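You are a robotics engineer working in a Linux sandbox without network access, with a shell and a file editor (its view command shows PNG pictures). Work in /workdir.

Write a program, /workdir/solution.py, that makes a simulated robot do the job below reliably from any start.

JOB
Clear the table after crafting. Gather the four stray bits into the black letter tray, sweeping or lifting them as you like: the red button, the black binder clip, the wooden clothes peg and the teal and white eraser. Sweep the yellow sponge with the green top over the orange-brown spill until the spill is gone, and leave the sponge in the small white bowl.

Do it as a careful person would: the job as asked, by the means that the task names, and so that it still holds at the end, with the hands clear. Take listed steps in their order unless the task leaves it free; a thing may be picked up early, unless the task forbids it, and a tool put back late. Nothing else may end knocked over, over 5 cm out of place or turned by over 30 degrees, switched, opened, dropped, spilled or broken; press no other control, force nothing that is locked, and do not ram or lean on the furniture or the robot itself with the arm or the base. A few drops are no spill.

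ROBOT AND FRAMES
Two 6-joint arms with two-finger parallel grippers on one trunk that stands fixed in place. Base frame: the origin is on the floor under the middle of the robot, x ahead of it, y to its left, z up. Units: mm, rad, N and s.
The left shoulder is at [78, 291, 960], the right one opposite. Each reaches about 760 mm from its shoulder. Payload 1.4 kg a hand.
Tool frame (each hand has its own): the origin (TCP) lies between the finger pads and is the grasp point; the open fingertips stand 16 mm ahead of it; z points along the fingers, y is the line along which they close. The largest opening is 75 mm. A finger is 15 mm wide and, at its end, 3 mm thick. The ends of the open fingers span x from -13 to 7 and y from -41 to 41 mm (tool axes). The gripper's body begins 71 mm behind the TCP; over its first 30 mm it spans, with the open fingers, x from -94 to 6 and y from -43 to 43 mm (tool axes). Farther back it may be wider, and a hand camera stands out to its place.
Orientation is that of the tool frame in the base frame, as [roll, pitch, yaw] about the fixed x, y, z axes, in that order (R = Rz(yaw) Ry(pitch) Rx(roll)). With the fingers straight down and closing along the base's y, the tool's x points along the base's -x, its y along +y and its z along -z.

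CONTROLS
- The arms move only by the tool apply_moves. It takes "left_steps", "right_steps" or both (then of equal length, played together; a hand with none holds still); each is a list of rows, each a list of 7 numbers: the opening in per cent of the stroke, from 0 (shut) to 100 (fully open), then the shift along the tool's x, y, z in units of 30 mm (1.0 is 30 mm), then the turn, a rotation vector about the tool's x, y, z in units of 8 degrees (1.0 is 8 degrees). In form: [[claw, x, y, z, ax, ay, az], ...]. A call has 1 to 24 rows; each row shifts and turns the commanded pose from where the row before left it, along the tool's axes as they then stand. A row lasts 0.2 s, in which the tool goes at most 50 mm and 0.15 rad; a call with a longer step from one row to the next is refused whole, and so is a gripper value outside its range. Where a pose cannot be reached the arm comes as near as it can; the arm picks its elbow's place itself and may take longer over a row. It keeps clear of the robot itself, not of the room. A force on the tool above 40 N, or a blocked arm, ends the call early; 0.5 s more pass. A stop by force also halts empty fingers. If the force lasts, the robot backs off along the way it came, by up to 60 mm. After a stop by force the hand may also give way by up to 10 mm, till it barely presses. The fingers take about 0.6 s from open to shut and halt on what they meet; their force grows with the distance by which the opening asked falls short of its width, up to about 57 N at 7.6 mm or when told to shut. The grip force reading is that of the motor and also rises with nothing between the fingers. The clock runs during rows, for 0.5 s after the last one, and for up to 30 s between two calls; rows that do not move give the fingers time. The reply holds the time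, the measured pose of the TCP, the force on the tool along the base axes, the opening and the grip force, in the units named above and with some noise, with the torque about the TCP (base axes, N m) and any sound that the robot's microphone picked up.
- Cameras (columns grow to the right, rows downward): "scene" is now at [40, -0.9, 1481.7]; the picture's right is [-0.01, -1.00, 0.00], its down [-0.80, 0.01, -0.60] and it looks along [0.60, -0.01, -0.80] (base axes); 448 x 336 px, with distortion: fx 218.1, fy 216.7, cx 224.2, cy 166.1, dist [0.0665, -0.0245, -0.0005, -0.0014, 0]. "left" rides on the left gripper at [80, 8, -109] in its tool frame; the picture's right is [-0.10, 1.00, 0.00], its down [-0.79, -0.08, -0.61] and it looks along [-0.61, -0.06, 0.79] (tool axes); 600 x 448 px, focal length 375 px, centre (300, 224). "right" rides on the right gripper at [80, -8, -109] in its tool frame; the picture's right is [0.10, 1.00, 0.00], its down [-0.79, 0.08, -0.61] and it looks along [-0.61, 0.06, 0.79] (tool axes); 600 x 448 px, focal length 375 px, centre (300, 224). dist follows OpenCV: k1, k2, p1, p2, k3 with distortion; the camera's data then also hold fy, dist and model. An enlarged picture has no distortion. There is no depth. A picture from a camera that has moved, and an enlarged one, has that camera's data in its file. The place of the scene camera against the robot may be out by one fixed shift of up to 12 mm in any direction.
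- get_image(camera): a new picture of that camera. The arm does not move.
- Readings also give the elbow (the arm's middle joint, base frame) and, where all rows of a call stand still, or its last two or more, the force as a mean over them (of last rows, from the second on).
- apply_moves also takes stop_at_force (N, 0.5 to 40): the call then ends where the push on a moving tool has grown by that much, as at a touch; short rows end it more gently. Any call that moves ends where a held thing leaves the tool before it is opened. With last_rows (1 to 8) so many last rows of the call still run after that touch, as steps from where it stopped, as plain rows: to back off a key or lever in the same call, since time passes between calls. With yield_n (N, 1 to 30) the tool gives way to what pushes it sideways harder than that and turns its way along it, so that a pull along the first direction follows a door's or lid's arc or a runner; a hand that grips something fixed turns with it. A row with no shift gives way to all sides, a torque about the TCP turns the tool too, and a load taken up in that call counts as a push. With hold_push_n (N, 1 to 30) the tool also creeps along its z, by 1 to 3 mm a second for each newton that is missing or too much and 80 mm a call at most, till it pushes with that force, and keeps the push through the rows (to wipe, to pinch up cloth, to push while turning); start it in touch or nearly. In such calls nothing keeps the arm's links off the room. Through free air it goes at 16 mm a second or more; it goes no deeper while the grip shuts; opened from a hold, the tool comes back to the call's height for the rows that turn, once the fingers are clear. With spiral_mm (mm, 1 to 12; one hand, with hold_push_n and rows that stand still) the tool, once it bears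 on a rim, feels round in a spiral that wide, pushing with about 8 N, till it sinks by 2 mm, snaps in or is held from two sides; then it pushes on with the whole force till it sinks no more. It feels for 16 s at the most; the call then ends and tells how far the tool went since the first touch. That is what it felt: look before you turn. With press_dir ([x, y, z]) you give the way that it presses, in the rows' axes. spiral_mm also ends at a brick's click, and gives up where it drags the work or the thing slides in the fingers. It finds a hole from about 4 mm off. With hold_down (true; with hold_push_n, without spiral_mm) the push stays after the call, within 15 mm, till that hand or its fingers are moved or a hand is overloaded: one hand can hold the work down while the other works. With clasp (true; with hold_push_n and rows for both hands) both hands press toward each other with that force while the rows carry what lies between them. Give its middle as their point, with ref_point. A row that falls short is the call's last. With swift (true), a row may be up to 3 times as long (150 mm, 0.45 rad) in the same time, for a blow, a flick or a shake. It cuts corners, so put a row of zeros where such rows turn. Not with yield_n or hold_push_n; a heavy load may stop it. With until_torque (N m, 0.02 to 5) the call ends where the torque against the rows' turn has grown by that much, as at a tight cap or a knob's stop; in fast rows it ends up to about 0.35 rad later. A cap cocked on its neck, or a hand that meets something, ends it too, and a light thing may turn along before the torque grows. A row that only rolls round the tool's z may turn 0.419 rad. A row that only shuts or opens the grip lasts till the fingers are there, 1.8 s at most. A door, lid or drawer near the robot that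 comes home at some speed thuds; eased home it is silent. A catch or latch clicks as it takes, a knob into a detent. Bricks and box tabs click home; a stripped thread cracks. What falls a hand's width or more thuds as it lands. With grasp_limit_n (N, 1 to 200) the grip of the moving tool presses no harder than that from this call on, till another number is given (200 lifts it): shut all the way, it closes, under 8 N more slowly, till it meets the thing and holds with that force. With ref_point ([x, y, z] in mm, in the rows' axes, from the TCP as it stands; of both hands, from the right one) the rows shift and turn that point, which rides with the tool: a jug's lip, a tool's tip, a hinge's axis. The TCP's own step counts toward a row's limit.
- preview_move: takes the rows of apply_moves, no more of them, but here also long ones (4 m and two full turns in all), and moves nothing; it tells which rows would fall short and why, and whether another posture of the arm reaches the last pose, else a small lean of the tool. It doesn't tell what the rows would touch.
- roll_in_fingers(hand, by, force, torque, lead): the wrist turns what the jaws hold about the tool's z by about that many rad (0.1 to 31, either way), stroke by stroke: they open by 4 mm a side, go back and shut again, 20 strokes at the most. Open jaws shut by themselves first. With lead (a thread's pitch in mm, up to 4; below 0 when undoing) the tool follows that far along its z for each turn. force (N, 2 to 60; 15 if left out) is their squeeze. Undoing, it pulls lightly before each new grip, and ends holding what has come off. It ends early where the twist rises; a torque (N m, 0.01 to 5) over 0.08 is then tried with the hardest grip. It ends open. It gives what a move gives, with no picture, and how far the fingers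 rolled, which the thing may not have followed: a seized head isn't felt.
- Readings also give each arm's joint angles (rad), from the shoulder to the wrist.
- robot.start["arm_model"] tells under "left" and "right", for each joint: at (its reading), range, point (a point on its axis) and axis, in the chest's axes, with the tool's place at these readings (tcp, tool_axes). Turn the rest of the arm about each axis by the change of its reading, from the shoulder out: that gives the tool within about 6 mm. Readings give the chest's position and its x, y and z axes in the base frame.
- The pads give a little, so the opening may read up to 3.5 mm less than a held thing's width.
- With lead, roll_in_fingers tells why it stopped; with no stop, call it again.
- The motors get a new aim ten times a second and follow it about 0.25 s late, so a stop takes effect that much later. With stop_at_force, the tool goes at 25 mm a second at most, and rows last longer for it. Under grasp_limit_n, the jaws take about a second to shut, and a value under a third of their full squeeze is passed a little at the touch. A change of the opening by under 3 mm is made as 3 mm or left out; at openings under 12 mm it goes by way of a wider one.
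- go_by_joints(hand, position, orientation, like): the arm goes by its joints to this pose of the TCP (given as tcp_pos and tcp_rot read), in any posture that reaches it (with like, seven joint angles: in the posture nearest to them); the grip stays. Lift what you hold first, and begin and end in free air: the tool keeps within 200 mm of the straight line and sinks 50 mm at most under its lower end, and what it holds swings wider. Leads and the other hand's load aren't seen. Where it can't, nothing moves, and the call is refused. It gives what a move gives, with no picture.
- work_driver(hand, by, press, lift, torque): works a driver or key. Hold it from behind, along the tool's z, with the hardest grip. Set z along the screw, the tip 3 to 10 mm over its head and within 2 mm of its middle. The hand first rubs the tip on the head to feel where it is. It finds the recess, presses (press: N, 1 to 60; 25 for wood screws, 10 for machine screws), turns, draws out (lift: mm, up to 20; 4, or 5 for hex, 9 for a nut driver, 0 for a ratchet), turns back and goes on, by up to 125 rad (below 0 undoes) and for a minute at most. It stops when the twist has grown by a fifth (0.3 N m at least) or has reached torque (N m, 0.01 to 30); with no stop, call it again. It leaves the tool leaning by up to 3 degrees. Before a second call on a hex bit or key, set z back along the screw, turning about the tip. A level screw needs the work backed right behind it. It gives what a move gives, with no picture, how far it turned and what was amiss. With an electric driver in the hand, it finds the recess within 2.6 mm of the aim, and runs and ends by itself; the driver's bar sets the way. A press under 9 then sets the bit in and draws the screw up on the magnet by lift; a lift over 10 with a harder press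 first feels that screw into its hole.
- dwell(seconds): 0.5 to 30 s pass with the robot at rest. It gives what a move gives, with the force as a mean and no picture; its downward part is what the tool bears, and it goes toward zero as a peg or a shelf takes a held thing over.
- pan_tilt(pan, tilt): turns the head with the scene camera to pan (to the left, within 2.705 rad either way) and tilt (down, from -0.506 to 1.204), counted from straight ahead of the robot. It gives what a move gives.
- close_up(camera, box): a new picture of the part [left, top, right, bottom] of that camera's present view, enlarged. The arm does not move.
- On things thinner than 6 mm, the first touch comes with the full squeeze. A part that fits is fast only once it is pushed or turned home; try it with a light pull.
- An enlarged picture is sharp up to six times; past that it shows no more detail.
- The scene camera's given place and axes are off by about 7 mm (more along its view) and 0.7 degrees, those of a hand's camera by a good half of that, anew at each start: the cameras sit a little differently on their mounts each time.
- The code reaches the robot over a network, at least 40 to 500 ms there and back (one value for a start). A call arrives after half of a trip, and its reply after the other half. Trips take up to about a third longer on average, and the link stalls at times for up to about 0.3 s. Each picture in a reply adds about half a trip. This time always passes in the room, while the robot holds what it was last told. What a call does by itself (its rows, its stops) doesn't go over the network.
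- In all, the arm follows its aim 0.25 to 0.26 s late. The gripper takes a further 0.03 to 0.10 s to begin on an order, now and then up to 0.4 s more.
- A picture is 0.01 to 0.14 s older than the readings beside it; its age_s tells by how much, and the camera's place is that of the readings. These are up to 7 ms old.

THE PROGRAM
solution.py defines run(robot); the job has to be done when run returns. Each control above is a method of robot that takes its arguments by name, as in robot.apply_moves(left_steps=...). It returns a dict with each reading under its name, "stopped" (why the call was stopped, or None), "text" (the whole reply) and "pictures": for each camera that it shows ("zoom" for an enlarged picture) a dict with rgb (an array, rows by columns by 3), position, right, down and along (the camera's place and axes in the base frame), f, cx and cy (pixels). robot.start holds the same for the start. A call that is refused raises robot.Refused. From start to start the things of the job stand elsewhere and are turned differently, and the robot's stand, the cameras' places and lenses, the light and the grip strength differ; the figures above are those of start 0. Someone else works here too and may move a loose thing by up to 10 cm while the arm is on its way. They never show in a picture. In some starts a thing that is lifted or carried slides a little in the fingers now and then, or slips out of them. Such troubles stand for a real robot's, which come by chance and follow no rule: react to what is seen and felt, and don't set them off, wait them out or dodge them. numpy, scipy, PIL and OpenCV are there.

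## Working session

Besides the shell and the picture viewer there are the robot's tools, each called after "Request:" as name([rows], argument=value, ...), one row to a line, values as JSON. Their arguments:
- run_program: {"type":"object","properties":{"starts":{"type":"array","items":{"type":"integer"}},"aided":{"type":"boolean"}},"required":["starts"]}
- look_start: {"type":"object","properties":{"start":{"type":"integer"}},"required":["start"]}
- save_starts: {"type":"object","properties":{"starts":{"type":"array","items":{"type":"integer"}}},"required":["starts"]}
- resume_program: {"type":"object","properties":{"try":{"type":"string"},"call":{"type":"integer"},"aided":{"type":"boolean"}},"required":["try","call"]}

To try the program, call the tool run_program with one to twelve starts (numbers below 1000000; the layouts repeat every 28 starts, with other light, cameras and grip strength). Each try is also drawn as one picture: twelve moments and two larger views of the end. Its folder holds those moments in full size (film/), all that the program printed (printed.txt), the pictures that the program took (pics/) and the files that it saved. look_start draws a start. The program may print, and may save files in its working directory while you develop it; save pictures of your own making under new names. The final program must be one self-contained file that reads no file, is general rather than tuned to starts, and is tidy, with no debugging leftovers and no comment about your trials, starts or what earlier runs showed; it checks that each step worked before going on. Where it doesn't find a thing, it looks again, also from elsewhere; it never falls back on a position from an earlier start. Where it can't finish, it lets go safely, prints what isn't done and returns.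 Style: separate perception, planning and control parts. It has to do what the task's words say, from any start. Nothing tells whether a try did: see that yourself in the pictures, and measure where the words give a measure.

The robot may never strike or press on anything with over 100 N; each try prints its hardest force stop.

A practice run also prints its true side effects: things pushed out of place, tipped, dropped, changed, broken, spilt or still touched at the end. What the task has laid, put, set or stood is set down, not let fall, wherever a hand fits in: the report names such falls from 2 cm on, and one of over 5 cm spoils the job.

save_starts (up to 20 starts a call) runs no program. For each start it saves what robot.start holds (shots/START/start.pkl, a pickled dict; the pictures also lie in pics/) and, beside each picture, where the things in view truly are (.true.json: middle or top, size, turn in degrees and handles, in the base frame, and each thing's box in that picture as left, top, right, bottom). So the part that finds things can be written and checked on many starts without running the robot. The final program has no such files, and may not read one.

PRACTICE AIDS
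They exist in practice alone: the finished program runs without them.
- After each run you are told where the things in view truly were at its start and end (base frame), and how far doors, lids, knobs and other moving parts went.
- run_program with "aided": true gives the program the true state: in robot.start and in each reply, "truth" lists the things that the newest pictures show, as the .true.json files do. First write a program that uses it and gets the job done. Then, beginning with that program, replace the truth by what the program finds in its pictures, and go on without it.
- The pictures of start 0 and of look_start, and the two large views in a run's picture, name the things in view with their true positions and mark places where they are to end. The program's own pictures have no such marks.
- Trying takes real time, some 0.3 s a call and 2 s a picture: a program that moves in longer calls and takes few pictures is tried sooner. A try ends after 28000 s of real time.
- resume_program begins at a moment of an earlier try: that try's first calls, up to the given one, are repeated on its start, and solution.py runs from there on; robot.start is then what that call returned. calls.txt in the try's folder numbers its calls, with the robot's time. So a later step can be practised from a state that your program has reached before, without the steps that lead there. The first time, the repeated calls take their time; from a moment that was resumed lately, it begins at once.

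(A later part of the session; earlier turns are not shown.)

```bash
cd /workdir/dev; cat p1_base.py
```

```text
"""Clear the craft table: four stray bits into the letter tray, wipe the spill, sponge into the bowl.

Geometry    rotations, arm kinematics, and the shapes of the things and of the hand
Perception  finds outlines by colour, fits the shapes to them, and calibrates arms and cameras
Planning    picks viewing poses, grasps, places in the tray and wiping strokes
Control     turns planned poses into guarded moves
Job         the steps of the task, each checked before the next begins

Units are mm, rad and N. Poses are (position, rotation matrix) in the calibrated base frame.
"""
from dataclasses import dataclass, field, replace

import cv2
import numpy as np
from scipy.optimize import least_squares
from scipy.spatial.transform import Rotation

# ======================================================================================
# Geometry
# ======================================================================================

TABLE_Z = 760.0                      # the calibration takes up any difference to the real height
UP = np.array([0.0, 0.0, 1.0])
DOWN = np.diag([-1.0, 1.0, -1.0])    # tool axes with the fingers straight down
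TIP = 16.0                           # the fingertips stand this far ahead of the TCP
STROKE = 75.0
WALL = 3.0                           # thickness of the walls and floors of tray and bowl
SIDES = ("left", "right")


def turn(vector):
    return Rotation.from_rotvec(vector).as_matrix()


def turn_vector(matrix):
    return Rotation.from_matrix(matrix).as_rotvec()


def turn_z(angle):
    c, s = np.cos(angle), np.sin(angle)
    zero, one = np.zeros_like(c), np.ones_like(c)
    return np.moveaxis(np.array([[c, -s, zero], [s, c, zero], [zero, zero, one]]), (0, 1), (-2, -1))


def heading(angle):
    return np.stack([np.cos(angle), np.sin(angle), np.zeros_like(angle)], axis=-1)


def wrap(angle):
    return (angle + np.pi) % (2 * np.pi) - np.pi


def square_up(matrix):
    return Rotation.from_matrix(matrix).as_matrix()


def oblong(half_x, half_y, radius, middle=0.0):
    """Plan of a rectangle with rounded corners; a circle if the radius is as large as the halves."""
    angles = (np.arange(24) + 0.5) * np.pi / 12
    rim = np.c_[np.cos(angles), np.sin(angles)]
    return np.sign(rim) * [half_x - radius, half_y - radius] + radius * rim + [middle, 0.0]


def mirrored(half_plan):
    half_plan = np.array(half_plan, float)
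    return np.r_[half_plan, half_plan[::-1] * [1, -1]]


def prism(plan, bottom, top):
    return np.r_[np.c_[plan, np.full(len(plan), bottom)], np.c_[plan, np.full(len(plan), top)]]


@dataclass(frozen=True, eq=False)
class Shape:
    """A thing at rest, with x along its length and z up from the surface below it."""
    colour: str           # the colour class that its outline is made of
    coloured: np.ndarray  # corners of the part that has this colour
    size: tuple           # length, width and height of the whole thing
    sleeve: bool = False  # the colour covers the top and the long sides, but not the ends

    @property
    def radius(self):
        """Of the corners in plan: things as wide as long are round."""
        return self.size[1] / 2 if self.size[0] == self.size[1] else 3.0

    @property
    def body(self):
        return prism(oblong(self.size[0] / 2, self.size[1] / 2, self.radius), 0.0, self.size[2])

    def corners_seen_from(self, eye):
        """Corners of the coloured outline for one or many eye points in the shape's own axes."""
        corners = np.broadcast_to(self.coloured, eye.shape[:-1] + self.coloured.shape).copy()
        if self.sleeve:
            facing = eye[..., None, 1] * np.sign(self.coloured[:, 1]) > self.size[1] / 2 + 0.08 * eye[..., 2:]
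            corners[..., 2] = np.where(facing, corners[..., 2], self.coloured[:, 2].max())
        return corners


SHAPES = {
    "button": Shape("red", prism(oblong(10.8, 10.8, 10.8), 0.6, 3.4), (22, 22, 4)),
    "clip": Shape("black", prism(mirrored([(20.0, 0.8), (3.5, 6.8)]), 0, 25), (40, 26, 25)),
    "peg": Shape("wood", prism(mirrored([(36, 2.7), (30, 5.6), (-36, 9.0)]), 0, 10), (72, 17, 10)),
    "eraser": Shape("teal", prism(oblong(19.2, 11.2, 0.5, -10.3), 0.5, 12.2), (62, 22, 12), sleeve=True),
    "sponge": Shape("sponge", prism(oblong(45, 30, 7), 1.5, 31), (90, 60, 32)),
    "bowl": Shape("white", prism(oblong(54.3, 54.3, 54.3), 44, 45.5), (110, 110, 46)),
    "tray": Shape("dark", prism(oblong(150, 110, 5), 0, 65), (300, 220, 65)),
}
BITS = ("button", "clip", "peg", "eraser")
CLIP_WIRES = np.array([(x, side * (8.3 - 0.37 * x), z) for x in np.arange(0.0, -13.0, -2.0)
                       for side in (-1, 1) for z in (9.0, 16.0)])
ERASER_WHITE_END = np.array([(x, y, 12.0) for x in (14.0, 20.0, 26.0) for y in (-5.0, 5.0)])


@dataclass
class Thing:
    """Where a thing is: x, y and yaw of its shape, which stands on the height `floor`."""
    name: str
    place: np.ndarray
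    floor: float = TABLE_Z

    @property
    def shape(self):
        return SHAPES[self.name]

    @property
    def foot(self):
        return np.r_[self.place[:2], self.floor]

    @property
    def middle(self):
        return self.foot + UP * self.shape.size[2] / 2

    @property
    def yaw(self):
        return self.place[2]

    def to_base(self, points):
        return points @ turn_z(self.yaw).T + self.foot

    def to_own(self, points):
        return (points - self.foot) @ turn_z(self.yaw)

    def corners_seen_from(self, eye):
        return self.to_base(self.shape.corners_seen_from(self.to_own(eye)))

    def beside(self, points):
        """How far points lie outside the thing's plan (below zero: inside)."""
        beyond = np.abs(self.to_own(points)[..., :2]) - np.array(self.shape.size[:2]) / 2 + self.shape.radius
        return np.linalg.norm(np.maximum(beyond, 0), axis=-1) + np.minimum(beyond.max(axis=-1), 0) - self.shape.radius

    def distance(self, points, from_inside=False):
        """Signed distance of points to the thing as a solid, or to its walls from the inside."""
        flat = -self.beside(points) - WALL if from_inside else self.beside(points)
        above = points[..., 2] - self.floor - self.shape.size[2]
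        return np.hypot(np.maximum(flat, 0), np.maximum(above, 0)) + np.minimum(np.maximum(flat, above), 0)


def finger_corners(gap, side):
    """Corners of one finger in the tool frame: a wedge that grows from the tip toward the body."""
    sections = ((0.0, -4.0, 3.0), (66.0, -94.0, 22.0), (87.0, -94.0, 22.0))
    return np.array([(x, side * (gap / 2 + y), TIP - back) for back, heel, thickness in sections
                     for x in (heel, 7.0) for y in (0.0, thickness)])


HAND_BODY = prism(oblong(50.0, 62.0, 1.0, -44.0), -140.0, -63.0)
HAND_CAMERA = prism(oblong(45.0, 28.0, 1.0, 55.0), -150.0, -92.0)


class Kinematics:
    """One arm. The calibration adds offsets to the joint readings and a shift to the whole arm."""
    USED = [0, 1, 3, 4, 5, 6]
    LIMIT_MARGIN = 0.06
    STRAIGHTEST_ELBOW = 0.6

    def __init__(self, start, side):
        model = start["arm_model"][side]
        chest, axes = np.array(start["chest position"]), np.array(start["chest axes"])
        self.home = np.array(model["at"])[self.USED]
        self.points = np.array(model["point"])[self.USED] @ axes + chest
        self.axes = np.array(model["axis"])[self.USED] @ axes
        self.axes /= np.linalg.norm(self.axes, axis=1, keepdims=True)
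        self.tcp = np.array(model["tcp"]) @ axes + chest
        self.tool = square_up((np.array(model["tool_axes"]) @ axes).T)
        self.range = np.array(model["range"])[self.USED]
        self.low, self.high = self.range[:, 0] + self.LIMIT_MARGIN, self.range[:, 1] - self.LIMIT_MARGIN
        self.low[2] = self.STRAIGHTEST_ELBOW
        self.offsets, self.shift = np.zeros(6), np.zeros(3)

    def _steps(self, joints):
        return turn((self.axes * (joints - self.home)[..., None]).reshape(-1, 3)).reshape(joints.shape + (3, 3))

    def read_pose(self, joints):
        """The pose that the robot reports for these joint readings (one set or many)."""
        steps = self._steps(np.asarray(joints))
        position, rotation = self.tcp, self.tool
        for k in range(5, -1, -1):
            step = steps[..., k, :, :]
            position = (step @ (position - self.points[k])[..., None])[..., 0] + self.points[k]
            rotation = step @ rotation
        return position, rotation

    def true_pose(self, joints):
        position, rotation = self.read_pose(joints + self.offsets)
        return position + self.shift, rotation

    def skeleton(self, joints):
        """Where the six joints truly are."""
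        steps, points = self._steps(joints + self.offsets), self.points.copy()
        for k in range(4, -1, -1):
            points[k + 1:] = (points[k + 1:] - self.points[k]) @ steps[k].T + self.points[k]
        return points + self.shift

    def joints_of_reading(self, pose, near):
        return self._solve(self.read_pose, pose, np.asarray(near, float), -np.inf, np.inf)[0]

    def reach(self, pose):
        """Joint readings that bring the tool truly to a pose (one or many), and whether they exist."""
        azimuth = self.azimuth(pose[0])
        yaw = np.arctan2(-pose[1][..., 0, 1], pose[1][..., 1, 1])
        sense = np.sign(self.axes[0, 2])
        guess = np.stack(np.broadcast_arrays(sense * azimuth, 0.6, 1.4, 1.0, np.pi / 2,
                                             sense * wrap(azimuth - yaw)), axis=-1)
        return self._solve(self.true_pose, pose, guess, self.low, self.high)

    def azimuth(self, point):
        return np.arctan2(point[..., 1] - self.points[0, 1], point[..., 0] - self.points[0, 0])

    @staticmethod
    def _solve(forward, pose, joints, low, high):
        lever, nudge = 200.0, 1e-4
        wanted, wanted_axes = pose[0][..., None, :], pose[1][..., None, :, :]
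        for _ in range(16):
            joints = np.clip(joints, low, high)
            positions, axes = forward(joints[..., None, :] + np.r_[np.zeros((1, 6)), nudge * np.eye(6)])
            twists = np.cross(axes, wanted_axes, axis=-2).sum(axis=-1) / 2
            errors = np.concatenate([wanted - positions, lever * twists], axis=-1)
            misses = np.linalg.norm(errors[..., 0, :], axis=-1)
            if misses.max() < 0.02:
                break
            slopes = (errors[..., :1, :] - errors[..., 1:, :]) / nudge
            step = np.linalg.solve(slopes @ slopes.swapaxes(-1, -2) + 10 * np.eye(6),
                                   slopes @ errors[..., 0, :, None])[..., 0]
            joints = joints + step / np.maximum(1.0, np.abs(step).max(axis=-1, keepdims=True) / 0.5)
        return joints, misses < 0.3
```

```bash
cd /workdir/dev; cat p2_see.py
```

```text
# ======================================================================================
# Perception
# ======================================================================================

WORK_AREA = ((230.0, 800.0), (-640.0, 600.0))     # the part of the room that is searched
OUTLINE_WAYS = heading(np.arange(24) * np.pi / 12)[:, :2]
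FINGERTIP_APEX = (4.8, 1.7)     # its x, and its y beyond the finger's inner face, as the hand camera sees it


def camera_pose(picture):
    return np.array(picture["position"]), square_up(np.c_[picture["right"], picture["down"], picture["along"]])


@dataclass(eq=False)
class View:
    """An undistorted picture, with the readings that tell where it was taken from."""
    source: str                    # "scene", "left" or "right"
    rgb: np.ndarray
    focal: float
    centre: np.ndarray
    read_pose: tuple               # of the camera, as reported
    joints: dict                   # readings of both arms
    gaps: dict

    def rays(self, pixels):
        """Camera-frame rays (z = 1) through these pixel indices."""
        flat = (np.asarray(pixels, float) + 0.5 - self.centre) / self.focal
        return np.concatenate([flat, np.ones(flat.shape[:-1] + (1,))], axis=-1)

    def pixels(self, in_camera):
        return self.focal * in_camera[..., :2] / np.maximum(in_camera[..., 2:], 10.0) + self.centre - 0.5

    def hull_mask(self, in_camera, grow=0):
        mask = np.zeros(self.rgb.shape[:2], np.uint8)
        if (in_camera[:, 2] > 10).any():
            hull = cv2.convexHull(np.round(self.pixels(in_camera)).astype(np.int32))
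            cv2.fillConvexPoly(mask, hull, 1)
            if grow:
                cv2.polylines(mask, [hull], True, 1, 2 * grow)
        return mask > 0


def stitched(pictures):
    """Joins enlargements taken from one camera pose into one picture with its focal length and centre."""
    focal = max(picture["f"] for picture in pictures)
    corners = np.array([(np.array(corner) - (p["cx"], p["cy"])) * focal / p["f"]
                        for p in pictures for corner in ((0, 0), p["rgb"].shape[1::-1])])
    centre = -corners.min(axis=0)
    size = tuple(int(side) for side in np.ptp(corners, axis=0))
    total, weight = np.zeros(size[::-1] + (3,), np.float32), np.full(size[::-1], 1e-6, np.float32)
    for p in pictures:
        scale = focal / p["f"]
        warp = np.c_[scale * np.eye(2), centre - 0.5 + scale * (0.5 - np.array([p["cx"], p["cy"]]))]
        share = np.pad(np.ones(np.array(p["rgb"].shape[:2]) - 2, np.uint8), 1)
        share = cv2.warpAffine(cv2.distanceTransform(share, cv2.DIST_L2, 3) + 1e-3, warp, size)
        total += share[..., None] * cv2.warpAffine(p["rgb"], warp, size, borderMode=cv2.BORDER_REPLICATE)
        weight += share
    return total / weight[..., None], focal, centre


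def grown(mask, pixels):
    kernel = cv2.getStructuringElement(cv2.MORPH_ELLIPSE, (2 * pixels + 1,) * 2)
    return cv2.dilate(mask.astype(np.uint8), kernel) > 0


def relative_to_table(rgb, bare):
    """Divides a picture by a smooth fit of the table's own colour, which cancels light and cast."""
    rgb = cv2.GaussianBlur(rgb.astype(np.float32), (0, 0), 0.7) + 1.0
    rows, columns = np.mgrid[0:rgb.shape[0], 0:rgb.shape[1]].astype(np.float32)
    u, v = columns / rgb.shape[1] - 0.5, rows / rgb.shape[0] - 0.5
    terms = np.stack([np.ones_like(u), u, v, u * u, u * v, v * v], axis=-1)
    if bare.sum() < 2000:
        bare = np.ones_like(bare)
    samples, sample_terms = np.log(rgb[bare][::23]), terms[bare][::23]
    light = samples.mean(axis=1)
    typical = np.median(samples[light > np.percentile(light, 80) - 0.5], axis=0)
    weights = np.zeros((6, 3))
    for _ in range(3):
        off = samples - typical - sample_terms @ weights
        plain = (np.ptp(off, axis=1) < 0.12) & (np.abs(off.mean(axis=1)) < 0.25)
        used = sample_terms[plain]
        weights = np.linalg.solve(used.T @ used + (1 + 0.002 * len(used)) * np.eye(6),
                                  used.T @ (samples[plain] - typical))
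    return rgb / np.exp(typical + np.clip(terms @ weights, -0.4, 0.4)).astype(np.float32)


def colour_classes(relative, bit_pixels):
    """Masks by colour. Black is judged against the surroundings of patches up to `bit_pixels` wide."""
    light = relative.mean(axis=2)
    around = cv2.morphologyEx(light, cv2.MORPH_CLOSE, np.ones((bit_pixels, bit_pixels)))
    r, g, b = np.moveaxis(relative / (light[..., None] + 0.05), 2, 0)
    lit = light > 0.22
    return {
        "red": lit & (r - g > 0.4) & (g - b < 0.3 * (r - g)),
        "wood": lit & (r - b > 0.3) & (r - g > 0.05) & (g - b > 0.45 * (r - g)),
        "teal": lit & ((g + b) / 2 - r > np.where(light > 0.8, 0.15, 0.27)) & (b > g - 0.25),
        "sponge": (light > 0.12) & (g - b > 0.2) & (r - g < 0.42 * (g - b)),
        "white": (light > 1.17) & (np.abs(r - b) < 0.4) & (np.abs(r - g) < 0.2),
        "black": (light < 0.55 * np.minimum(around, 0.9)) & (np.ptp(relative, axis=2) < 0.13),
        "dark": (light < 0.45) & (r - b < 0.9),
        "brown": lit & (r - b > 0.4) & (r - g > 0.36 * (r - b)) & (r - g < 0.75 * (r - b)),
        "tinted": lit & (r - b > 0.13) & (r - g > 0.04),
    }


@dataclass(eq=False)
class Sighting:
    """The outline of a thing in one view, as its farthest extent in each of OUTLINE_WAYS."""
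    view: View
    thing: Thing
    extents: np.ndarray
    trusted: np.ndarray       # False where something hides that end of the outline
    misfit: float = 0.0       # mm


def outline_extents(in_camera):
    return (in_camera[..., :2] / in_camera[..., 2:] @ OUTLINE_WAYS.T).max(axis=-2)


class Study:
    """Finds things in one view, given the camera's pose and what is known to be in the way."""

    def __init__(self, view, camera, table_edge, robot_mask, tray, slack):
        self.view, self.slack = view, slack
        self.position, self.axes = camera
        height, width = view.rgb.shape[:2]
        self.ground = self.on_plane(np.stack(np.meshgrid(np.arange(width), np.arange(height)), axis=-1), TABLE_Z)
        x, y = self.ground[..., 0], self.ground[..., 1]
        self.table = (x > table_edge) & (x < WORK_AREA[0][1]) & (y > WORK_AREA[1][0]) & (y < WORK_AREA[1][1])
        self.blind = np.pad(np.zeros((height - 2, width - 2), bool), 1, constant_values=True)
        self.blind |= robot_mask | (view.rgb.max(axis=2) == 0)
        self.tray = np.zeros_like(self.blind)
        if tray is not None:
            corners = self.to_camera(tray.to_base(tray.shape.coloured))
            self.tray = view.hull_mask(corners, grow=int(1 + view.focal * slack / 4))
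        self.relative = relative_to_table(view.rgb, self.table & ~self.blind & ~self.tray)
        self.light = self.relative.mean(axis=2)
        self.classes = colour_classes(self.relative, int(50 * view.focal / (self.position[2] - TABLE_Z)) | 1)

    def to_camera(self, points):
        return (points - self.position) @ self.axes

    def on_plane(self, pixels, z):
        rays = self.view.rays(pixels) @ self.axes.T
        return self.position + rays * ((z - self.position[2]) / np.minimum(rays[..., 2:], -0.05))

    def sample(self, image, points):
        columns, rows = np.moveaxis(np.round(self.view.pixels(self.to_camera(points))).astype(int), -1, 0)
        return image[np.clip(rows, 0, image.shape[0] - 1), np.clip(columns, 0, image.shape[1] - 1)]

    def shows(self, point):
        """Whether this point of the table lies in the picture with nothing in front of it."""
        return not self.sample(grown(self.blind | self.tray, 8), point)

    def patches(self, mask, bridge, least=25):
        """Pixel lists of the connected patches of a mask, with gaps up to `bridge` mm closed."""
        distance = np.linalg.norm(self.ground[mask] - self.position, axis=1) if mask.any() else [300.0]
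        reach = max(1, round(bridge / 2 * self.view.focal / np.median(distance)))
        count, labels = cv2.connectedComponents(grown(mask, reach).astype(np.uint8))
        owner = labels[rows, columns]
        return [np.c_[columns, rows][owner == k] for k in np.nonzero(np.bincount(owner, minlength=count) >= least)[0]]

    def find(self, name, in_tray=False):
        """All patches that have this thing's colour and shape, as sightings, the best first."""
        shape = SHAPES[name]
        mask = self.classes[shape.colour] & ~self.blind
        hidden = self.blind
        if in_tray:
            mask &= self.tray
        elif name in BITS:
            hidden = hidden | self.tray | ~self.table if shape.colour in ("black", "wood") else hidden | self.tray
            mask &= ~hidden
        elif name == "tray":
            mask = cv2.morphologyEx((mask & self.table).astype(np.uint8), cv2.MORPH_OPEN, np.ones((2, 2))) > 0
            hidden = hidden | ~self.table
        hidden = grown(hidden, 2)
        fits = [self.fit(name, patch, hidden) for patch in self.patches(mask, 3.0)]
        fits = [fit for fit in fits if fit and (in_tray or name not in BITS or self.stands_free(fit.thing))]
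        return sorted(fits, key=lambda fit: fit.misfit)

    def fit(self, name, patch, hidden):
        """Fits a shape to a patch: for every yaw the best position, then the best yaw."""
        shape = SHAPES[name]
        reach = self.view.rays(patch)[:, :2] @ OUTLINE_WAYS.T
        extents = reach.max(axis=0) + 0.3 / self.view.focal
        at_end = reach > extents - 1.0 / self.view.focal
        trusted = ~(at_end & hidden[patch[:, 1], patch[:, 0], None]).any(axis=0)
        spot = self.on_plane(patch.mean(axis=0), TABLE_Z + shape.coloured[:, 2].mean())
        depth = self.to_camera(spot)[2]
        span = (extents[:12] + extents[12:]).max() * depth / np.linalg.norm(np.ptp(shape.coloured, axis=0))
        if trusted.sum() < 11 or not 0.4 < span < 1.5 or not self.table[tuple(patch.mean(axis=0).astype(int)[::-1])]:
            return None

        yaws = np.radians(np.arange(0.0, 360.0, 1.5))
        turned = turn_z(yaws).transpose(0, 2, 1)
        corners = shape.corners_seen_from(turned @ (self.position - spot)) @ turned
        feet = np.c_[spot[:2] - corners.mean(axis=1)[:, :2], np.full(len(yaws), TABLE_Z)]
        near = self.to_camera(spot + np.array([[0, 0, 0], [1, 0, 0], [0, 1, 0]]))
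        shifts = OUTLINE_WAYS @ (near[1:, :2] / near[1:, 2:] - near[0, :2] / near[0, 2]).T * depth
        radii = (extents + np.roll(extents, 12)) / 2 * depth
        slopes = np.c_[shifts, radii, np.ones(24)]      # by x, y, scale and a blurred rim
        priors = np.diag(2 / np.array([50.0, 50.0, self.slack, 0.6 * depth / self.view.focal]) ** 2)
        weights = np.tile(trusted.astype(float), (len(yaws), 1))
        for _ in range(4):
            misses = (extents - outline_extents(self.to_camera(corners + feet[:, None]))) * depth
            normal = np.einsum("yk,ki,kj->yij", weights, slopes, slopes) + priors
            steps = np.linalg.solve(normal, ((weights * misses) @ slopes)[..., None])[..., 0]
            feet[:, :2] += steps[:, :2]
            misses -= steps @ slopes.T
            weights = trusted / (1 + (misses / (0.7 + 0.01 * shape.size[0])) ** 2)
        misfits = np.abs(misses[:, trusted]).mean(axis=1) + 0.15 * np.abs(steps[:, 3])
        best = np.argmin(misfits - self.marks(name, turned, feet))
        if misfits[best] > 0.9 + 0.02 * shape.size[0]:
            return None
        thing = Thing(name, np.r_[feet[best, :2], yaws[best]])
        return Sighting(self.view, thing, extents, trusted, misfits[best])

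    def stands_free(self, thing):
        """Whether bare table shows around a thing, as it does not around a part of something larger."""
        length, width, height = thing.shape.size
        ring = thing.to_base(prism(oblong(length / 2 + 12, width / 2 + 12, width / 2 + 12), 0.0, height))
        colours = self.sample(self.relative, ring)[~self.sample(self.blind | self.tray | ~self.table, ring)]
        light = colours.mean(axis=1)
        return np.sum((np.ptp(colours, axis=1) < 0.13) & (light > 0.55) & (light < 1.25)) > 0.5 * len(light)

    def marks(self, name, turned, feet):
        """For each trial pose, how well the parts outside the coloured outline show up."""
        if name == "eraser":
            return 0.5 * self.sample(self.light, ERASER_WHITE_END @ turned + feet[:, None]).mean(axis=1)
        if name == "clip":
            smooth = cv2.medianBlur(np.clip(self.light * 128, 0, 255).astype(np.uint8), 11) / 128
            lines = np.minimum(np.abs(self.light - smooth), 0.15) * ~(self.blind | self.classes["black"])
            lines = cv2.GaussianBlur(cv2.dilate(lines, np.ones((3, 3))), (0, 0), 1.0)
            return 8.0 * self.sample(lines, CLIP_WIRES @ turned + feet[:, None]).mean(axis=1)
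        return 0.0

    def stains(self, colour, things):
        """Patches of this colour on the open table, each as the points that it covers."""
        mask = self.classes[colour] & self.table & ~self.blind & ~self.tray
        for thing in things:
            mask &= ~self.view.hull_mask(self.to_camera(thing.to_base(thing.shape.body)), grow=3)
        return [self.on_plane(patch, TABLE_Z) for patch in self.patches(mask, 3.0, least=6)]

    def front_edge(self):
        """x of the table's front edge: where the wooden floor gives way to the table."""
        across = np.arange(-450.0, 451.0, 15.0)
        ahead = np.arange(*WORK_AREA[0], 1.0)
        grid = np.stack(np.broadcast_arrays(ahead[:, None], across, TABLE_Z), axis=-1)
        bare = (np.abs(self.sample(self.relative, grid) - 1).max(axis=2) < 0.2).mean(axis=1)
        return ahead[np.argmax(bare > 0.6 * bare.max())]

    def fingertip(self, expected):
        """The pixel of a fingertip's apex near the expected one, if it stands out from the table."""
        half = round(0.075 * self.view.focal)
        left, top = np.round(expected).astype(int) - half
        window = self.light[max(top, 0):top + 2 * half, max(left, 0):left + 2 * half]
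        if window.shape != (2 * half,) * 2:
            return None
        window = cv2.resize(window, None, fx=4, fy=4)
        background = window[:3 * half]
        dark = window < (np.median(background) + np.percentile(window, 10)) / 2
        count, labels = cv2.connectedComponents(dark.astype(np.uint8))
        if count < 2 or not dark[-1].any() or np.percentile(background, 30) < 0.6:
            return None
        rows, columns = np.nonzero(labels == np.bincount(labels[-1][dark[-1]]).argmax())
        below = rows - rows.min()
        if rows.min() < 8 or np.ptp(columns[below < 1.2 * half]) > 3.0 * half:
            return None
        return np.array([columns[below < 0.25 * half].mean() + 0.5, rows.min()]) / 4 + (left - 0.5, top - 0.5)


@dataclass(eq=False)
class Landmark:
    """A thing that stayed in one place while it was seen from several sides."""
    thing: Thing
    sightings: list


class Calibration:
    """Least-squares estimate of the errors of both arms and all cameras, from all that was seen."""
    ARM_SPREAD = np.r_[np.radians([2.5] * 6), [15.0] * 3, [3.0] * 3, np.radians([0.5] * 3)]
    SPREAD = {"scene": np.r_[[9.0] * 3, np.radians([0.8] * 3)], "left": ARM_SPREAD, "right": ARM_SPREAD}

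    def __init__(self, start):
        self.arms = {side: Kinematics(start, side) for side in SIDES}
        self.mounts = {}
        for side, arm in self.arms.items():
            position, axes = camera_pose(start["pictures"][side])
            self.mounts[side] = (arm.tool.T @ (position - arm.tcp), arm.tool.T @ axes)
        self.errors = {source: np.zeros(len(spread)) for source, spread in self.SPREAD.items()}
        self.settled = False
        self.landmarks = []
        self.fingertips = {side: [] for side in SIDES}
        self.touches = {side: [] for side in SIDES}

    def joints_at_picture(self, side, picture, near):
        position, axes = camera_pose(picture)
        tool = axes @ self.mounts[side][1].T
        return self.arms[side].joints_of_reading((position - tool @ self.mounts[side][0], tool), near)

    def mount(self, side):
        """Pose of a hand's camera in its tool frame."""
        position, axes = self.mounts[side]
        return position + self.errors[side][9:12], axes @ turn(self.errors[side][12:])

    def from_tool(self, side, points):
        position, axes = self.mount(side)
        return (points - position) @ axes

    def cameras(self, source, views):
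        if source == "scene":
            positions, axes = (np.array(part) for part in zip(*(view.read_pose for view in views)))
            return positions + self.errors[source][:3], axes @ turn(self.errors[source][3:])
        positions, tools = self.arms[source].true_pose(np.array([view.joints[source] for view in views]))
        position, axes = self.mount(source)
        return positions + tools @ position, tools @ axes

    def camera(self, view):
        positions, axes = self.cameras(view.source, [view])
        return positions[0], axes[0]

    def solve(self):
        groups = {source: [(mark.thing, sighting) for mark in self.landmarks for sighting in mark.sightings
                           if sighting.view.source == source] for source in self.SPREAD}
        spread = np.concatenate(list(self.SPREAD.values()) + [(10.0, 10.0, 0.2)] * len(self.landmarks))
        first = np.concatenate(list(self.errors.values()) + [mark.thing.place for mark in self.landmarks])

        def misses(scaled):
            *errors, places = np.split(first + scaled * spread, np.cumsum([len(s) for s in self.SPREAD.values()]))
            self.errors = dict(zip(self.SPREAD, errors))
            for side, arm in self.arms.items():
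                arm.offsets, arm.shift = self.errors[side][:6], self.errors[side][6:9]
            for mark, place in zip(self.landmarks, places.reshape(-1, 3)):
                mark.thing.place = place
            parts = [self.errors[source] / self.SPREAD[source] for source in self.SPREAD] + [0.01 * scaled]
            parts += [self.outline_misses(source, group) for source, group in groups.items() if group]
            return np.concatenate(parts + [self.hand_misses(side) for side in SIDES])

        misses(least_squares(misses, np.zeros(len(first)), max_nfev=25, ftol=1e-4).x)

    def outline_misses(self, source, group):
        """Outlines against the shapes; single bad extents, and bad sightings as a whole, count less."""
        rows = []
        for (thing, sighting), position, axes in zip(group, *self.cameras(source, [s.view for _, s in group])):
            in_camera = (thing.corners_seen_from(position) - position) @ axes
            depth = np.linalg.norm(sighting.thing.foot - position)
            spread = 0.6 + 1.2 * depth / sighting.view.focal + 0.008 * thing.shape.size[0]
            off = (outline_extents(in_camera) - sighting.extents) * in_camera[0, 2] / spread
            rows.append((off - 0.5 * off[sighting.trusted].mean()) * sighting.trusted)
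        rows = np.array(rows)
        rows /= (1 + (rows / 1.5) ** 2) ** 0.25
        size = (rows ** 2).mean(axis=1, keepdims=True) + 1e-9
        return (rows * np.sqrt(np.log1p(size) / size)).ravel()

    def hand_misses(self, side):
        """Fingertips must project to where they were seen, and lie on the table where they touched it."""
        parts = [np.zeros(0)]
        if self.fingertips[side]:
            points, rays = (np.array(part) for part in zip(*self.fingertips[side]))
            in_camera = self.from_tool(side, points)
            parts.append(np.arcsinh((in_camera - rays * in_camera[:, 2:])[:, :2].ravel() / 0.5))
        if self.touches[side]:
            joints, points = (np.array(part) for part in zip(*self.touches[side]))
            positions, tools = self.arms[side].true_pose(joints)
            parts.append(np.arcsinh((positions[:, 2] + (tools[:, 2] * points).sum(axis=1) - TABLE_Z) / 1.0))
        return np.concatenate(parts)


class Observer:
    """Keeps the newest known place of each thing on the table."""

    def __init__(self, start):
        self.calibration = Calibration(start)
        self.things = {}
        self.table_edge = WORK_AREA[0][0]

    def study(self, view):
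        sure = self.calibration.settled or view.source == "scene"
        camera = self.calibration.camera(view)
        return Study(view, camera, self.table_edge, self.robot_mask(view, camera, 0.01 if sure else 0.035),
                     self.things.get("tray"), 0.02 if sure else 0.1)

    def robot_mask(self, view, camera, margin):
        """The part of a view that the robot's own hands and arms cover."""
        cube = prism(mirrored([(45.0, 45.0), (-45.0, 45.0)]), -45.0, 45.0)
        solids = []
        for side in SIDES if view.source == "scene" else (view.source,):
            arm = self.calibration.arms[side]
            position, tool = arm.true_pose(view.joints[side])
            parts = [finger_corners(view.gaps[side], -1), finger_corners(view.gaps[side], 1), HAND_BODY]
            if view.source == "scene":
                parts.append(HAND_CAMERA)
                joints = arm.skeleton(view.joints[side])
                solids += [np.r_[a + cube, b + cube] for a, b in zip(joints, joints[1:])]
            solids += [part @ tool.T + position for part in parts]
        grow = round(view.focal * margin)
        return np.any([view.hull_mask((solid - camera[0]) @ camera[1], grow) for solid in solids], axis=0)

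    def note_fingertips(self, study):
        side, gap = study.view.source, study.view.gaps[study.view.source]
        for finger in (-1, 1):
            point = np.array([FINGERTIP_APEX[0], finger * (gap / 2 + FINGERTIP_APEX[1]), TIP])
            pixel = study.fingertip(study.view.pixels(self.calibration.from_tool(side, point)))
            if pixel is not None:
                self.calibration.fingertips[side].append((point, study.view.rays(pixel)))

    def sight(self, study, name):
        """The likeliest sighting of a thing: a good fit, wholly in view, near its last place."""
        def doubt(sighting):
            moved = np.linalg.norm(sighting.thing.foot - self.things[name].foot) if name in self.things else 0.0
            return sighting.misfit + 0.05 * np.sum(~sighting.trusted) + moved / 150
        return min(study.find(name), key=doubt, default=None)

    def note(self, study, names, least_trusted=11):
        """Records the places of those of these things that the view shows, and returns their sightings."""
        sightings = {name: self.sight(study, name) for name in names}
        sightings = {name: s for name, s in sightings.items() if s and s.trusted.sum() >= least_trusted}
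        self.things.update({name: sighting.thing for name, sighting in sightings.items()})
        return sightings

    def find_spill(self, study):
        """The points of the largest brown puddle that is no part of a known thing, or None."""
        stains = [stain for stain in study.stains("brown", self.things.values())
                  if 25 < np.ptp(stain[:, :2], axis=0).min() and np.ptp(stain, axis=0).max() < 140]
        return max(stains, key=len, default=None)
```

```bash
cd /workdir/dev; cat p3_plan.py p4_move.py
```

```text
# ======================================================================================
# Planning
# ======================================================================================

HOVER = 95.0                # lifted by this much, fingers and held things clear the tray's walls
SIGHT_LINE = np.array([-0.37, 0.0, 0.93])      # from a hand's camera past its fingertips, in tool axes
CAMERA_ON_TOOL = np.array([80.0, 0.0, -110.0])


def raised(pose, height):
    return pose[0] + UP * height, pose[1]


def placed(points, pose):
    """Tool-frame points in the base frame, for one pose or many."""
    return points @ pose[1].swapaxes(-1, -2) + pose[0][..., None, :]


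def combinations(*choices):
    return [grid.ravel() for grid in np.meshgrid(*choices, indexing="ij")]


def tip_corners(gap):
    corners = np.r_[finger_corners(gap, -1), finger_corners(gap, 1)]
    return corners[corners[:, 2] == TIP]


def hand_points(gap):
    """Points on the underside of the hand, in the tool frame; closest together near the fingertips."""
    points = [HAND_BODY[HAND_BODY[:, 2] > -100], HAND_CAMERA[HAND_CAMERA[:, 2] > -100]]
    points = [part[np.unique(np.round(part / 20), axis=0, return_index=True)[1]] for part in points]
    for side in (-1, 1):
        tip, root = finger_corners(gap, side)[:8].reshape(2, 2, 2, 3)
        for share in (0.0, 0.06, 0.13, 0.22, 0.33, 0.45, 0.6, 0.8, 1.0):
            heel, edge = tip + share * (root - tip)
            points += list(np.linspace(heel, edge, 2 + int(7 * share)))
    return np.concatenate(points)


def clearance(points, obstacles):
    """Least distance of each set of points to the obstacles."""
    return np.min([np.full(points.shape[:-2], 100.0)] + [o.distance(points).min(axis=-1) for o in obstacles], axis=0)


def best_in_reach(arm, poses, scores, heights=(0.0, HOVER)):
    """Index of the best-scoring pose that the arm reaches at all these heights above it, or None."""
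    order = np.argsort(-scores)[:np.sum(np.isfinite(scores))]
    for batch in np.array_split(order, len(order) // 300 + 1) if len(order) else ():
        worth = scores[batch].copy()
        for height in heights:
            joints, reached = arm.reach(raised((poses[0][batch], poses[1][batch]), height))
            worth = np.where(reached, worth - 3.0 * np.maximum(0.9 - joints[:, 2], 0.0), -np.inf)
        if np.isfinite(worth.max()):
            return batch[np.argmax(worth)]
    return None


def plan_view(arm, point, swivel, distance):
    """A pose from which the hand's camera sees a point, with the hand turned by `swivel` from the arm's line."""
    azimuth = arm.azimuth(point)
    leans, swivels = combinations(np.arange(0.0, 0.9, 0.07), swivel * np.array([1.0, 0.7, 0.4]))
    rotations = turn(-leans[:, None] * heading(azimuth + np.pi / 2)) @ turn_z(azimuth + swivels) @ DOWN
    positions = point - rotations @ (CAMERA_ON_TOOL + distance * SIGHT_LINE)
    lowest = placed(hand_points(STROKE), (positions, rotations))[..., 2].min(axis=1)
    positions[:, 2] += np.maximum(TABLE_Z + HOVER + 5.0 - lowest, 0.0)
    best = best_in_reach(arm, (positions, rotations), -8.0 * leans - 3.0 * np.abs(swivels - swivel), heights=(0.0,))
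    return None if best is None else (positions[best], rotations[best])


@dataclass(frozen=True)
class Grip:
    """How a thing may be taken."""
    offsets: tuple      # places for the pads along its length, the best first
    ways: int           # number of evenly spread hand yaws that suit it
    openings: tuple     # the widest is best
    held_gaps: tuple    # least and greatest gap of fingers that hold it
    most_roll: float    # sideways lean of the hand at which both fingers still meet it
    force: float
    tips: float = 0.0   # height of the fingertips above the table
    shut_to: float = 0.0


GRIPS = {
    "button": Grip((0.0,), 24, (40.0, 32.0), (2.0, 26.0), 0.0, 20.0),
    "clip": Grip((9.0,), 2, (46.0, 36.0), (2.0, 31.0), 0.35, 15.0),
    "peg": Grip((4.0, 14.0, -6.0, 22.0), 2, (36.0, 26.0), (2.0, 22.0), 0.3, 15.0),
    "eraser": Grip((0.0, -10.0, 10.0), 2, (46.0, 34.0), (2.0, 28.0), 0.25, 20.0),
    "sponge": Grip((0.0,), 2, (STROKE,), (28.0, 66.0), 0.15, 9.0, tips=9.0, shut_to=24.0),
}
HAND_TURNS = np.linspace(-np.pi, np.pi, 24, endpoint=False)


@dataclass(eq=False)
class Grasp:
    thing: Thing
    pose: tuple
    opening: float

    def is_like(self, other):
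        return self.opening == other.opening and np.linalg.norm(turn_vector(self.pose[1].T @ other.pose[1])) < 0.2

    def carried_to(self, feet, turns):
        """Tool poses that set the held thing upright on these points, turned by these angles."""
        return feet + turn_z(turns) @ (self.pose[0] - self.thing.foot), turn_z(turns) @ self.pose[1]

    def points(self):
        """The undersides of the hand and of the held thing, in the tool frame."""
        underside = self.thing.to_base(self.thing.shape.body[:24])
        return np.r_[hand_points(self.opening), (underside - self.pose[0]) @ self.pose[1]]


def plan_grasp(arm, thing, obstacles, like=None, bound_for=None):
    """The grasp with most room and least lean, or None.

    Given tool axes `like`, it prefers a hand turned alike. Given a point `bound_for`, it prefers a lean
    with which the arm can also set the thing upright there.
    """
    grip = GRIPS[thing.name]
    offsets, yaws, pitches, rolls, openings = combinations(
        grip.offsets, thing.yaw + np.arange(grip.ways) * 2 * np.pi / grip.ways, np.linspace(-0.7, 0.7, 15),
        np.unique(np.linspace(-1, 1, 9) * grip.most_roll), grip.openings)
    rotations = turn_z(yaws) @ DOWN @ turn(np.outer(pitches, (0, 1, 0))) @ turn(np.outer(rolls, (1, 0, 0)))
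    pads = np.array([0.5, 0.0, TIP - min(thing.shape.size[2] / 2, 10.0)])
    positions = thing.to_base(np.outer(offsets, (1, 0, 0))) - rotations @ pads
    rooms = np.zeros(len(yaws))
    for opening in grip.openings:
        these = openings == opening
        tips = placed(tip_corners(opening), (positions[these], rotations[these]))[..., 2].min(axis=1)
        positions[these, 2] += thing.floor + grip.tips - tips
        points = placed(hand_points(opening), (positions[these], rotations[these]))
        rooms[these] = np.where(points[..., 2].min(axis=1) < thing.floor - 0.1, -100.0, clearance(points, obstacles))
    scores = (np.minimum(rooms, 14.0) + 2.0 * np.minimum(rooms, 5.0) - 9.0 * np.abs(pitches) - 16.0 * np.abs(rolls)
              - 0.15 * np.abs(offsets - grip.offsets[0]) + 0.4 * openings)
    if like is not None:
        scores -= 12.0 * np.linalg.norm(turn_vector(like.T @ rotations), axis=1)
    if bound_for is not None:
        turns = turn_z(HAND_TURNS)[:, None]
        there = bound_for + (turns @ (positions - thing.foot)[..., None])[..., 0], turns @ rotations
        scores += 12.0 * arm.reach(there)[1].any(axis=0)
    best = best_in_reach(arm, (positions, rotations), np.where(rooms > -2.0, scores, -np.inf))
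    return None if best is None else Grasp(thing, (positions[best], rotations[best]), openings[best])


def plan_tray_place(arm, grasp, tray, gathered):
    """Tool pose and resulting thing for a place well inside the tray, apart from the bits already there."""
    along, across, turns = combinations(np.linspace(-80, 80, 9), np.linspace(-60, 60, 7), HAND_TURNS)
    feet = tray.to_base(np.c_[along, across, np.full(len(along), WALL)])
    poses = grasp.carried_to(feet, turns)
    points = placed(grasp.points(), poses)
    rooms = np.minimum(tray.distance(points, from_inside=True).min(axis=1), clearance(points, gathered))
    scores = np.minimum(rooms, 25.0) - 1.5 * np.abs(turns) - 0.02 * np.linalg.norm(feet - grasp.thing.foot, axis=1)
    best = best_in_reach(arm, poses, np.where(rooms > 5.0, scores - 0.04 * np.abs(along), -np.inf))
    if best is None:
        return None
    thing = Thing(grasp.thing.name, np.r_[feet[best, :2], grasp.thing.yaw + turns[best]], feet[best, 2])
    return (poses[0][best], poses[1][best]), thing


def plan_strokes(arm, grasp, stain, obstacles, table_edge):
    """Pairs of tool poses between which the held sponge passes over all points of a stain.

    The strokes run away from the shoulder where they can, because the soft wrist drags less that way.
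    """
    length, width, _ = grasp.thing.shape.size
    outward = heading(arm.azimuth(stain.mean(axis=0)))
    options = []
    for hand_turn, endways, lead_in, lead_out in zip(*combinations(HAND_TURNS, (0, 1), (1, 0.3, -0.4), (1, 0.3, -0.4))):
        way = heading(grasp.thing.yaw + hand_turn + (0.0 if endways else np.pi / 2))
        way *= 1.0 if way @ outward > 0 else -1.0
        across = np.cross(UP, way)
        depth, breadth = (length, width) if endways else (width, length)
        along, beside = stain @ way, stain @ across
        spread = max(np.ptp(beside) - 0.7 * breadth, 8.0)
        lanes = (beside.min() + beside.max()) / 2 + spread * np.linspace(-0.5, 0.5, 2 + int(spread / (0.6 * breadth)))
        first = along.min() - lead_in * depth / 2
        last = max(along.max() + lead_out * depth / 2, first + 30.0)
        feet = lanes[:, None, None] * across + np.linspace(first, last, 4)[:, None] * way + UP * TABLE_Z
        poses = grasp.carried_to(feet, hand_turn)
        room = clearance(placed(grasp.points(), poses), obstacles).min()
        if room > 4.0 and feet[..., 0].min() > table_edge + 15.0:
            score = (min(room, 25.0) + 3.0 * (lead_in + lead_out) + 5.0 * (way @ outward) - 4.0 * endways
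                     - 0.7 * abs(hand_turn))
            options.append((score, poses[0][:, [0, -1]], poses[1]))
    for _, ends, rotation in sorted(options, key=lambda option: -option[0]):
        trial = np.r_[ends, ends + UP * HOVER].reshape(-1, 3)
        if arm.reach((trial, np.broadcast_to(rotation, (len(trial), 3, 3))))[1].all():
            return [((start, rotation), (end, rotation)) for start, end in ends]
    return None


def plan_bowl_place(arm, grasp, bowl, obstacles):
    """A tool pose that holds the sponge in the bowl's mouth, as level as the arm's reach allows."""
    turns, tilts = combinations(HAND_TURNS, np.arange(0.0, 0.5, 0.06))
    mouth = bowl.foot + UP * bowl.shape.size[2]
    positions, rotations = grasp.carried_to(np.zeros(3), turns)
    leans = turn(-tilts[:, None] * heading(arm.azimuth(mouth) + np.pi / 2))
    poses = mouth + (leans @ positions[..., None])[..., 0], leans @ rotations
    rooms = clearance(placed(grasp.points(), raised(poses, -20.0)), obstacles)
    best = best_in_reach(arm, poses, np.minimum(rooms, 15.0) - 30.0 * tilts - 0.5 * np.abs(turns), (-25.0, 35.0))
    return None if best is None else (poses[0][best], poses[1][best])


# ======================================================================================
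# Control
# ======================================================================================


class Setback(Exception):
    """A step did not work."""


class Arm:
    """Moves one arm to true poses. Each move starts from the measured pose, so it takes up earlier errors."""
    ROW_SHIFT, ROW_TURN, MOST_ROWS = 30.0, np.radians(8.0), 24
    RUN_UP = np.array([0.014, 0.035, 0.03, -0.025, 0.01, 0.018])     # more than each joint's play
    CREEP = 3.5                                                      # mm a row when feeling for a touch

    def __init__(self, robot, readings, side, kinematics):
        self.robot, self.readings, self.side, self.kinematics = robot, readings, side, kinematics
        self.claw = 100.0
        self.least_gap = None       # while a thing is carried: a smaller gap means that it is lost

    @property
    def read_pose(self):
        return (np.array(self.readings[f"{self.side}_tcp_pos"]),
                Rotation.from_euler("xyz", self.readings[f"{self.side}_tcp_rot"]).as_matrix())

    @property
    def joints(self):
        near = np.array(self.readings[f"{self.side}_joint angles"])[Kinematics.USED]
        return self.kinematics.joints_of_reading(self.read_pose, near)

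    @property
    def pose(self):
        return self.kinematics.true_pose(self.joints)

    @property
    def gap(self):
        return self.readings[f"{self.side}_finger_gap"]

    @property
    def holds(self):
        return self.least_gap is not None and self.gap > self.least_gap

    def play(self, steps, **options):
        """Plays rows of six numbers each. The gap, not the robot's alarm, decides whether a thing is lost."""
        for first in range(0, len(steps), self.MOST_ROWS):
            rows = [[self.claw, *map(float, step)] for step in steps[first:first + self.MOST_ROWS]]
            self.readings.update(self.robot.apply_moves(**{f"{self.side}_steps": rows}, **options))
            stopped = self.readings["stopped"]
            if self.least_gap is not None and not self.holds:
                raise Setback("it has slipped from the fingers")
            if stopped and "left the tool" not in stopped:
                raise Setback(f"the {self.side} arm was {stopped}")
            if stopped:
                return

    def joints_for(self, pose):
        joints, reached = self.kinematics.reach(pose)
        if not reached:
            raise Setback("a pose is out of reach")
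        return joints

    def steps(self, start, goal, pace):
        """Rows for a straight line between two postures, easing in and out; the wrist turns as its joints do."""
        line = self.kinematics.read_pose(goal)[0] - self.kinematics.read_pose(start)[0]
        for count in range(1, 200):
            shares = (1 - np.cos(np.linspace(0, np.pi, count + 1)))[:, None] / 2
            rotations = self.kinematics.read_pose(start + shares * (goal - start))[1]
            shifts = np.einsum("nij,ni->nj", rotations[:-1], np.diff(shares, axis=0) * line)
            turns = turn_vector(rotations[:-1].transpose(0, 2, 1) @ rotations[1:])
            if np.linalg.norm(shifts, axis=1).max() <= pace and np.linalg.norm(turns, axis=1).max() <= 0.14:
                break
        return np.c_[shifts / self.ROW_SHIFT, turns / self.ROW_TURN]

    def off(self, pose):
        return np.linalg.norm(self.pose[0] - pose[0])

    def go(self, pose, pace=45.0, within=8.0):
        goal = self.joints_for(pose)
        for _ in range(5):
            self.play(self.steps(self.joints, goal, pace))
            if self.off(pose) < within and not self.readings["stopped"]:
                return
        if self.off(pose) > 20.0:
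            raise Setback(f"the {self.side} arm does not get where it is sent")

    def settle(self, pose, within=1.5):
        """Comes down to a pose exactly. Every joint arrives from one side, so its friction lags alike each time."""
        goal = self.joints_for(pose)
        for _ in range(4):
            self.play(np.r_[self.steps(self.joints, goal - self.RUN_UP, 20.0), np.zeros((1, 6)),
                            self.steps(goal - self.RUN_UP, goal, 10.0)])
            if self.off(pose) < within:
                return

    def slide(self, shift, pace, **options):
        """Shifts the commanded pose without correcting it, as is right while contact bends the wrist."""
        count = int(np.ceil(np.linalg.norm(shift) / pace))
        step = np.r_[self.pose[1].T @ shift / (count * self.ROW_SHIFT), np.zeros(3)]
        self.play(np.tile(step, (count, 1)), **options)

    def rise_to(self, height):
        for _ in range(5):
            missing = height - self.pose[0][2]
            if missing < 4.0:
                return
            self.slide(UP * missing, 15.0)

    def pressing(self, force):
        return {"hold_push_n": force, "press_dir": [float(part) for part in -self.pose[1].T @ UP]}

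    def touch_down(self, force, expected, lowest):
        """Creeps down till the tool bears on something, or till the TCP is at `lowest`; returns its height."""
        for _ in range(20):
            height = self.pose[0][2]
            rows = int(np.clip((height - expected) / self.CREEP, 4, self.MOST_ROWS))
            self.play(np.zeros((rows, 6)), **self.pressing(force))
            if height - self.pose[0][2] < 1.2 or self.pose[0][2] < lowest:
                break
        return self.pose[0][2]

    def open_to(self, gap):
        self.claw, self.least_gap = float(100.0 * min(gap / STROKE, 1.0)), None
        self.play(np.zeros((1, 6)))

    def shut(self, grip):
        """Closes the fingers with a grip's force; true if they hold something of the right width."""
        self.claw = 100.0 * grip.shut_to / STROKE
        self.play(np.zeros((1, 6)), grasp_limit_n=grip.force)
        self.play(np.zeros((2, 6)))
        if grip.held_gaps[0] < self.gap < grip.held_gaps[1]:
            self.least_gap = grip.held_gaps[0]
        return self.holds


class Cameras:
    """Takes pictures and hands them on as views, together with the arms' readings."""
    HEAD_TILT = 1.0

    def __init__(self, robot, readings, arms, calibration):
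        self.robot, self.arms, self.calibration = robot, arms, calibration
        readings.update(robot.pan_tilt(pan=0.0, tilt=self.HEAD_TILT))
        self.overview = robot.get_image(camera="scene")["pictures"]["scene"]

    def view(self, source, picture, rgb, focal, centre):
        joints = {side: arm.joints for side, arm in self.arms.items()}
        if source in joints:
            joints[source] = self.calibration.joints_at_picture(source, picture, joints[source])
        gaps = {side: arm.gap for side, arm in self.arms.items()}
        return View(source, rgb, focal, np.array(centre), camera_pose(picture), joints, gaps)

    def from_hand(self, side):
        picture = self.robot.get_image(camera=side)["pictures"][side]
        return self.view(side, picture, picture["rgb"], picture["f"], (picture["cx"], picture["cy"]))

    def from_head(self, area, tiles=1):
        """An enlarged view of the table between the bounds ((x, x), (y, y)), made of tiles side by side."""
        overview = self.overview
        position, axes = camera_pose(overview)
        corners = (np.array([(x, y, TABLE_Z) for x in area[0] for y in area[1]]) - position) @ axes
        pixels = overview["f"] * corners[:, :2] / corners[:, 2:] + (overview["cx"], overview["cy"])
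        (left, top), (right, bottom) = np.clip([pixels.min(axis=0), pixels.max(axis=0)], 3,
                                               np.array(overview["rgb"].shape[1::-1]) - 3)
        cuts = np.linspace(left, right, tiles + 1)
        boxes = [[int(a - 3), int(top), int(b + 3), int(bottom)] for a, b in zip(cuts, cuts[1:])]
        pictures = [self.robot.close_up(camera="scene", box=box)["pictures"]["zoom"] for box in boxes]
        return self.view("scene", pictures[0], *stitched(pictures))
```

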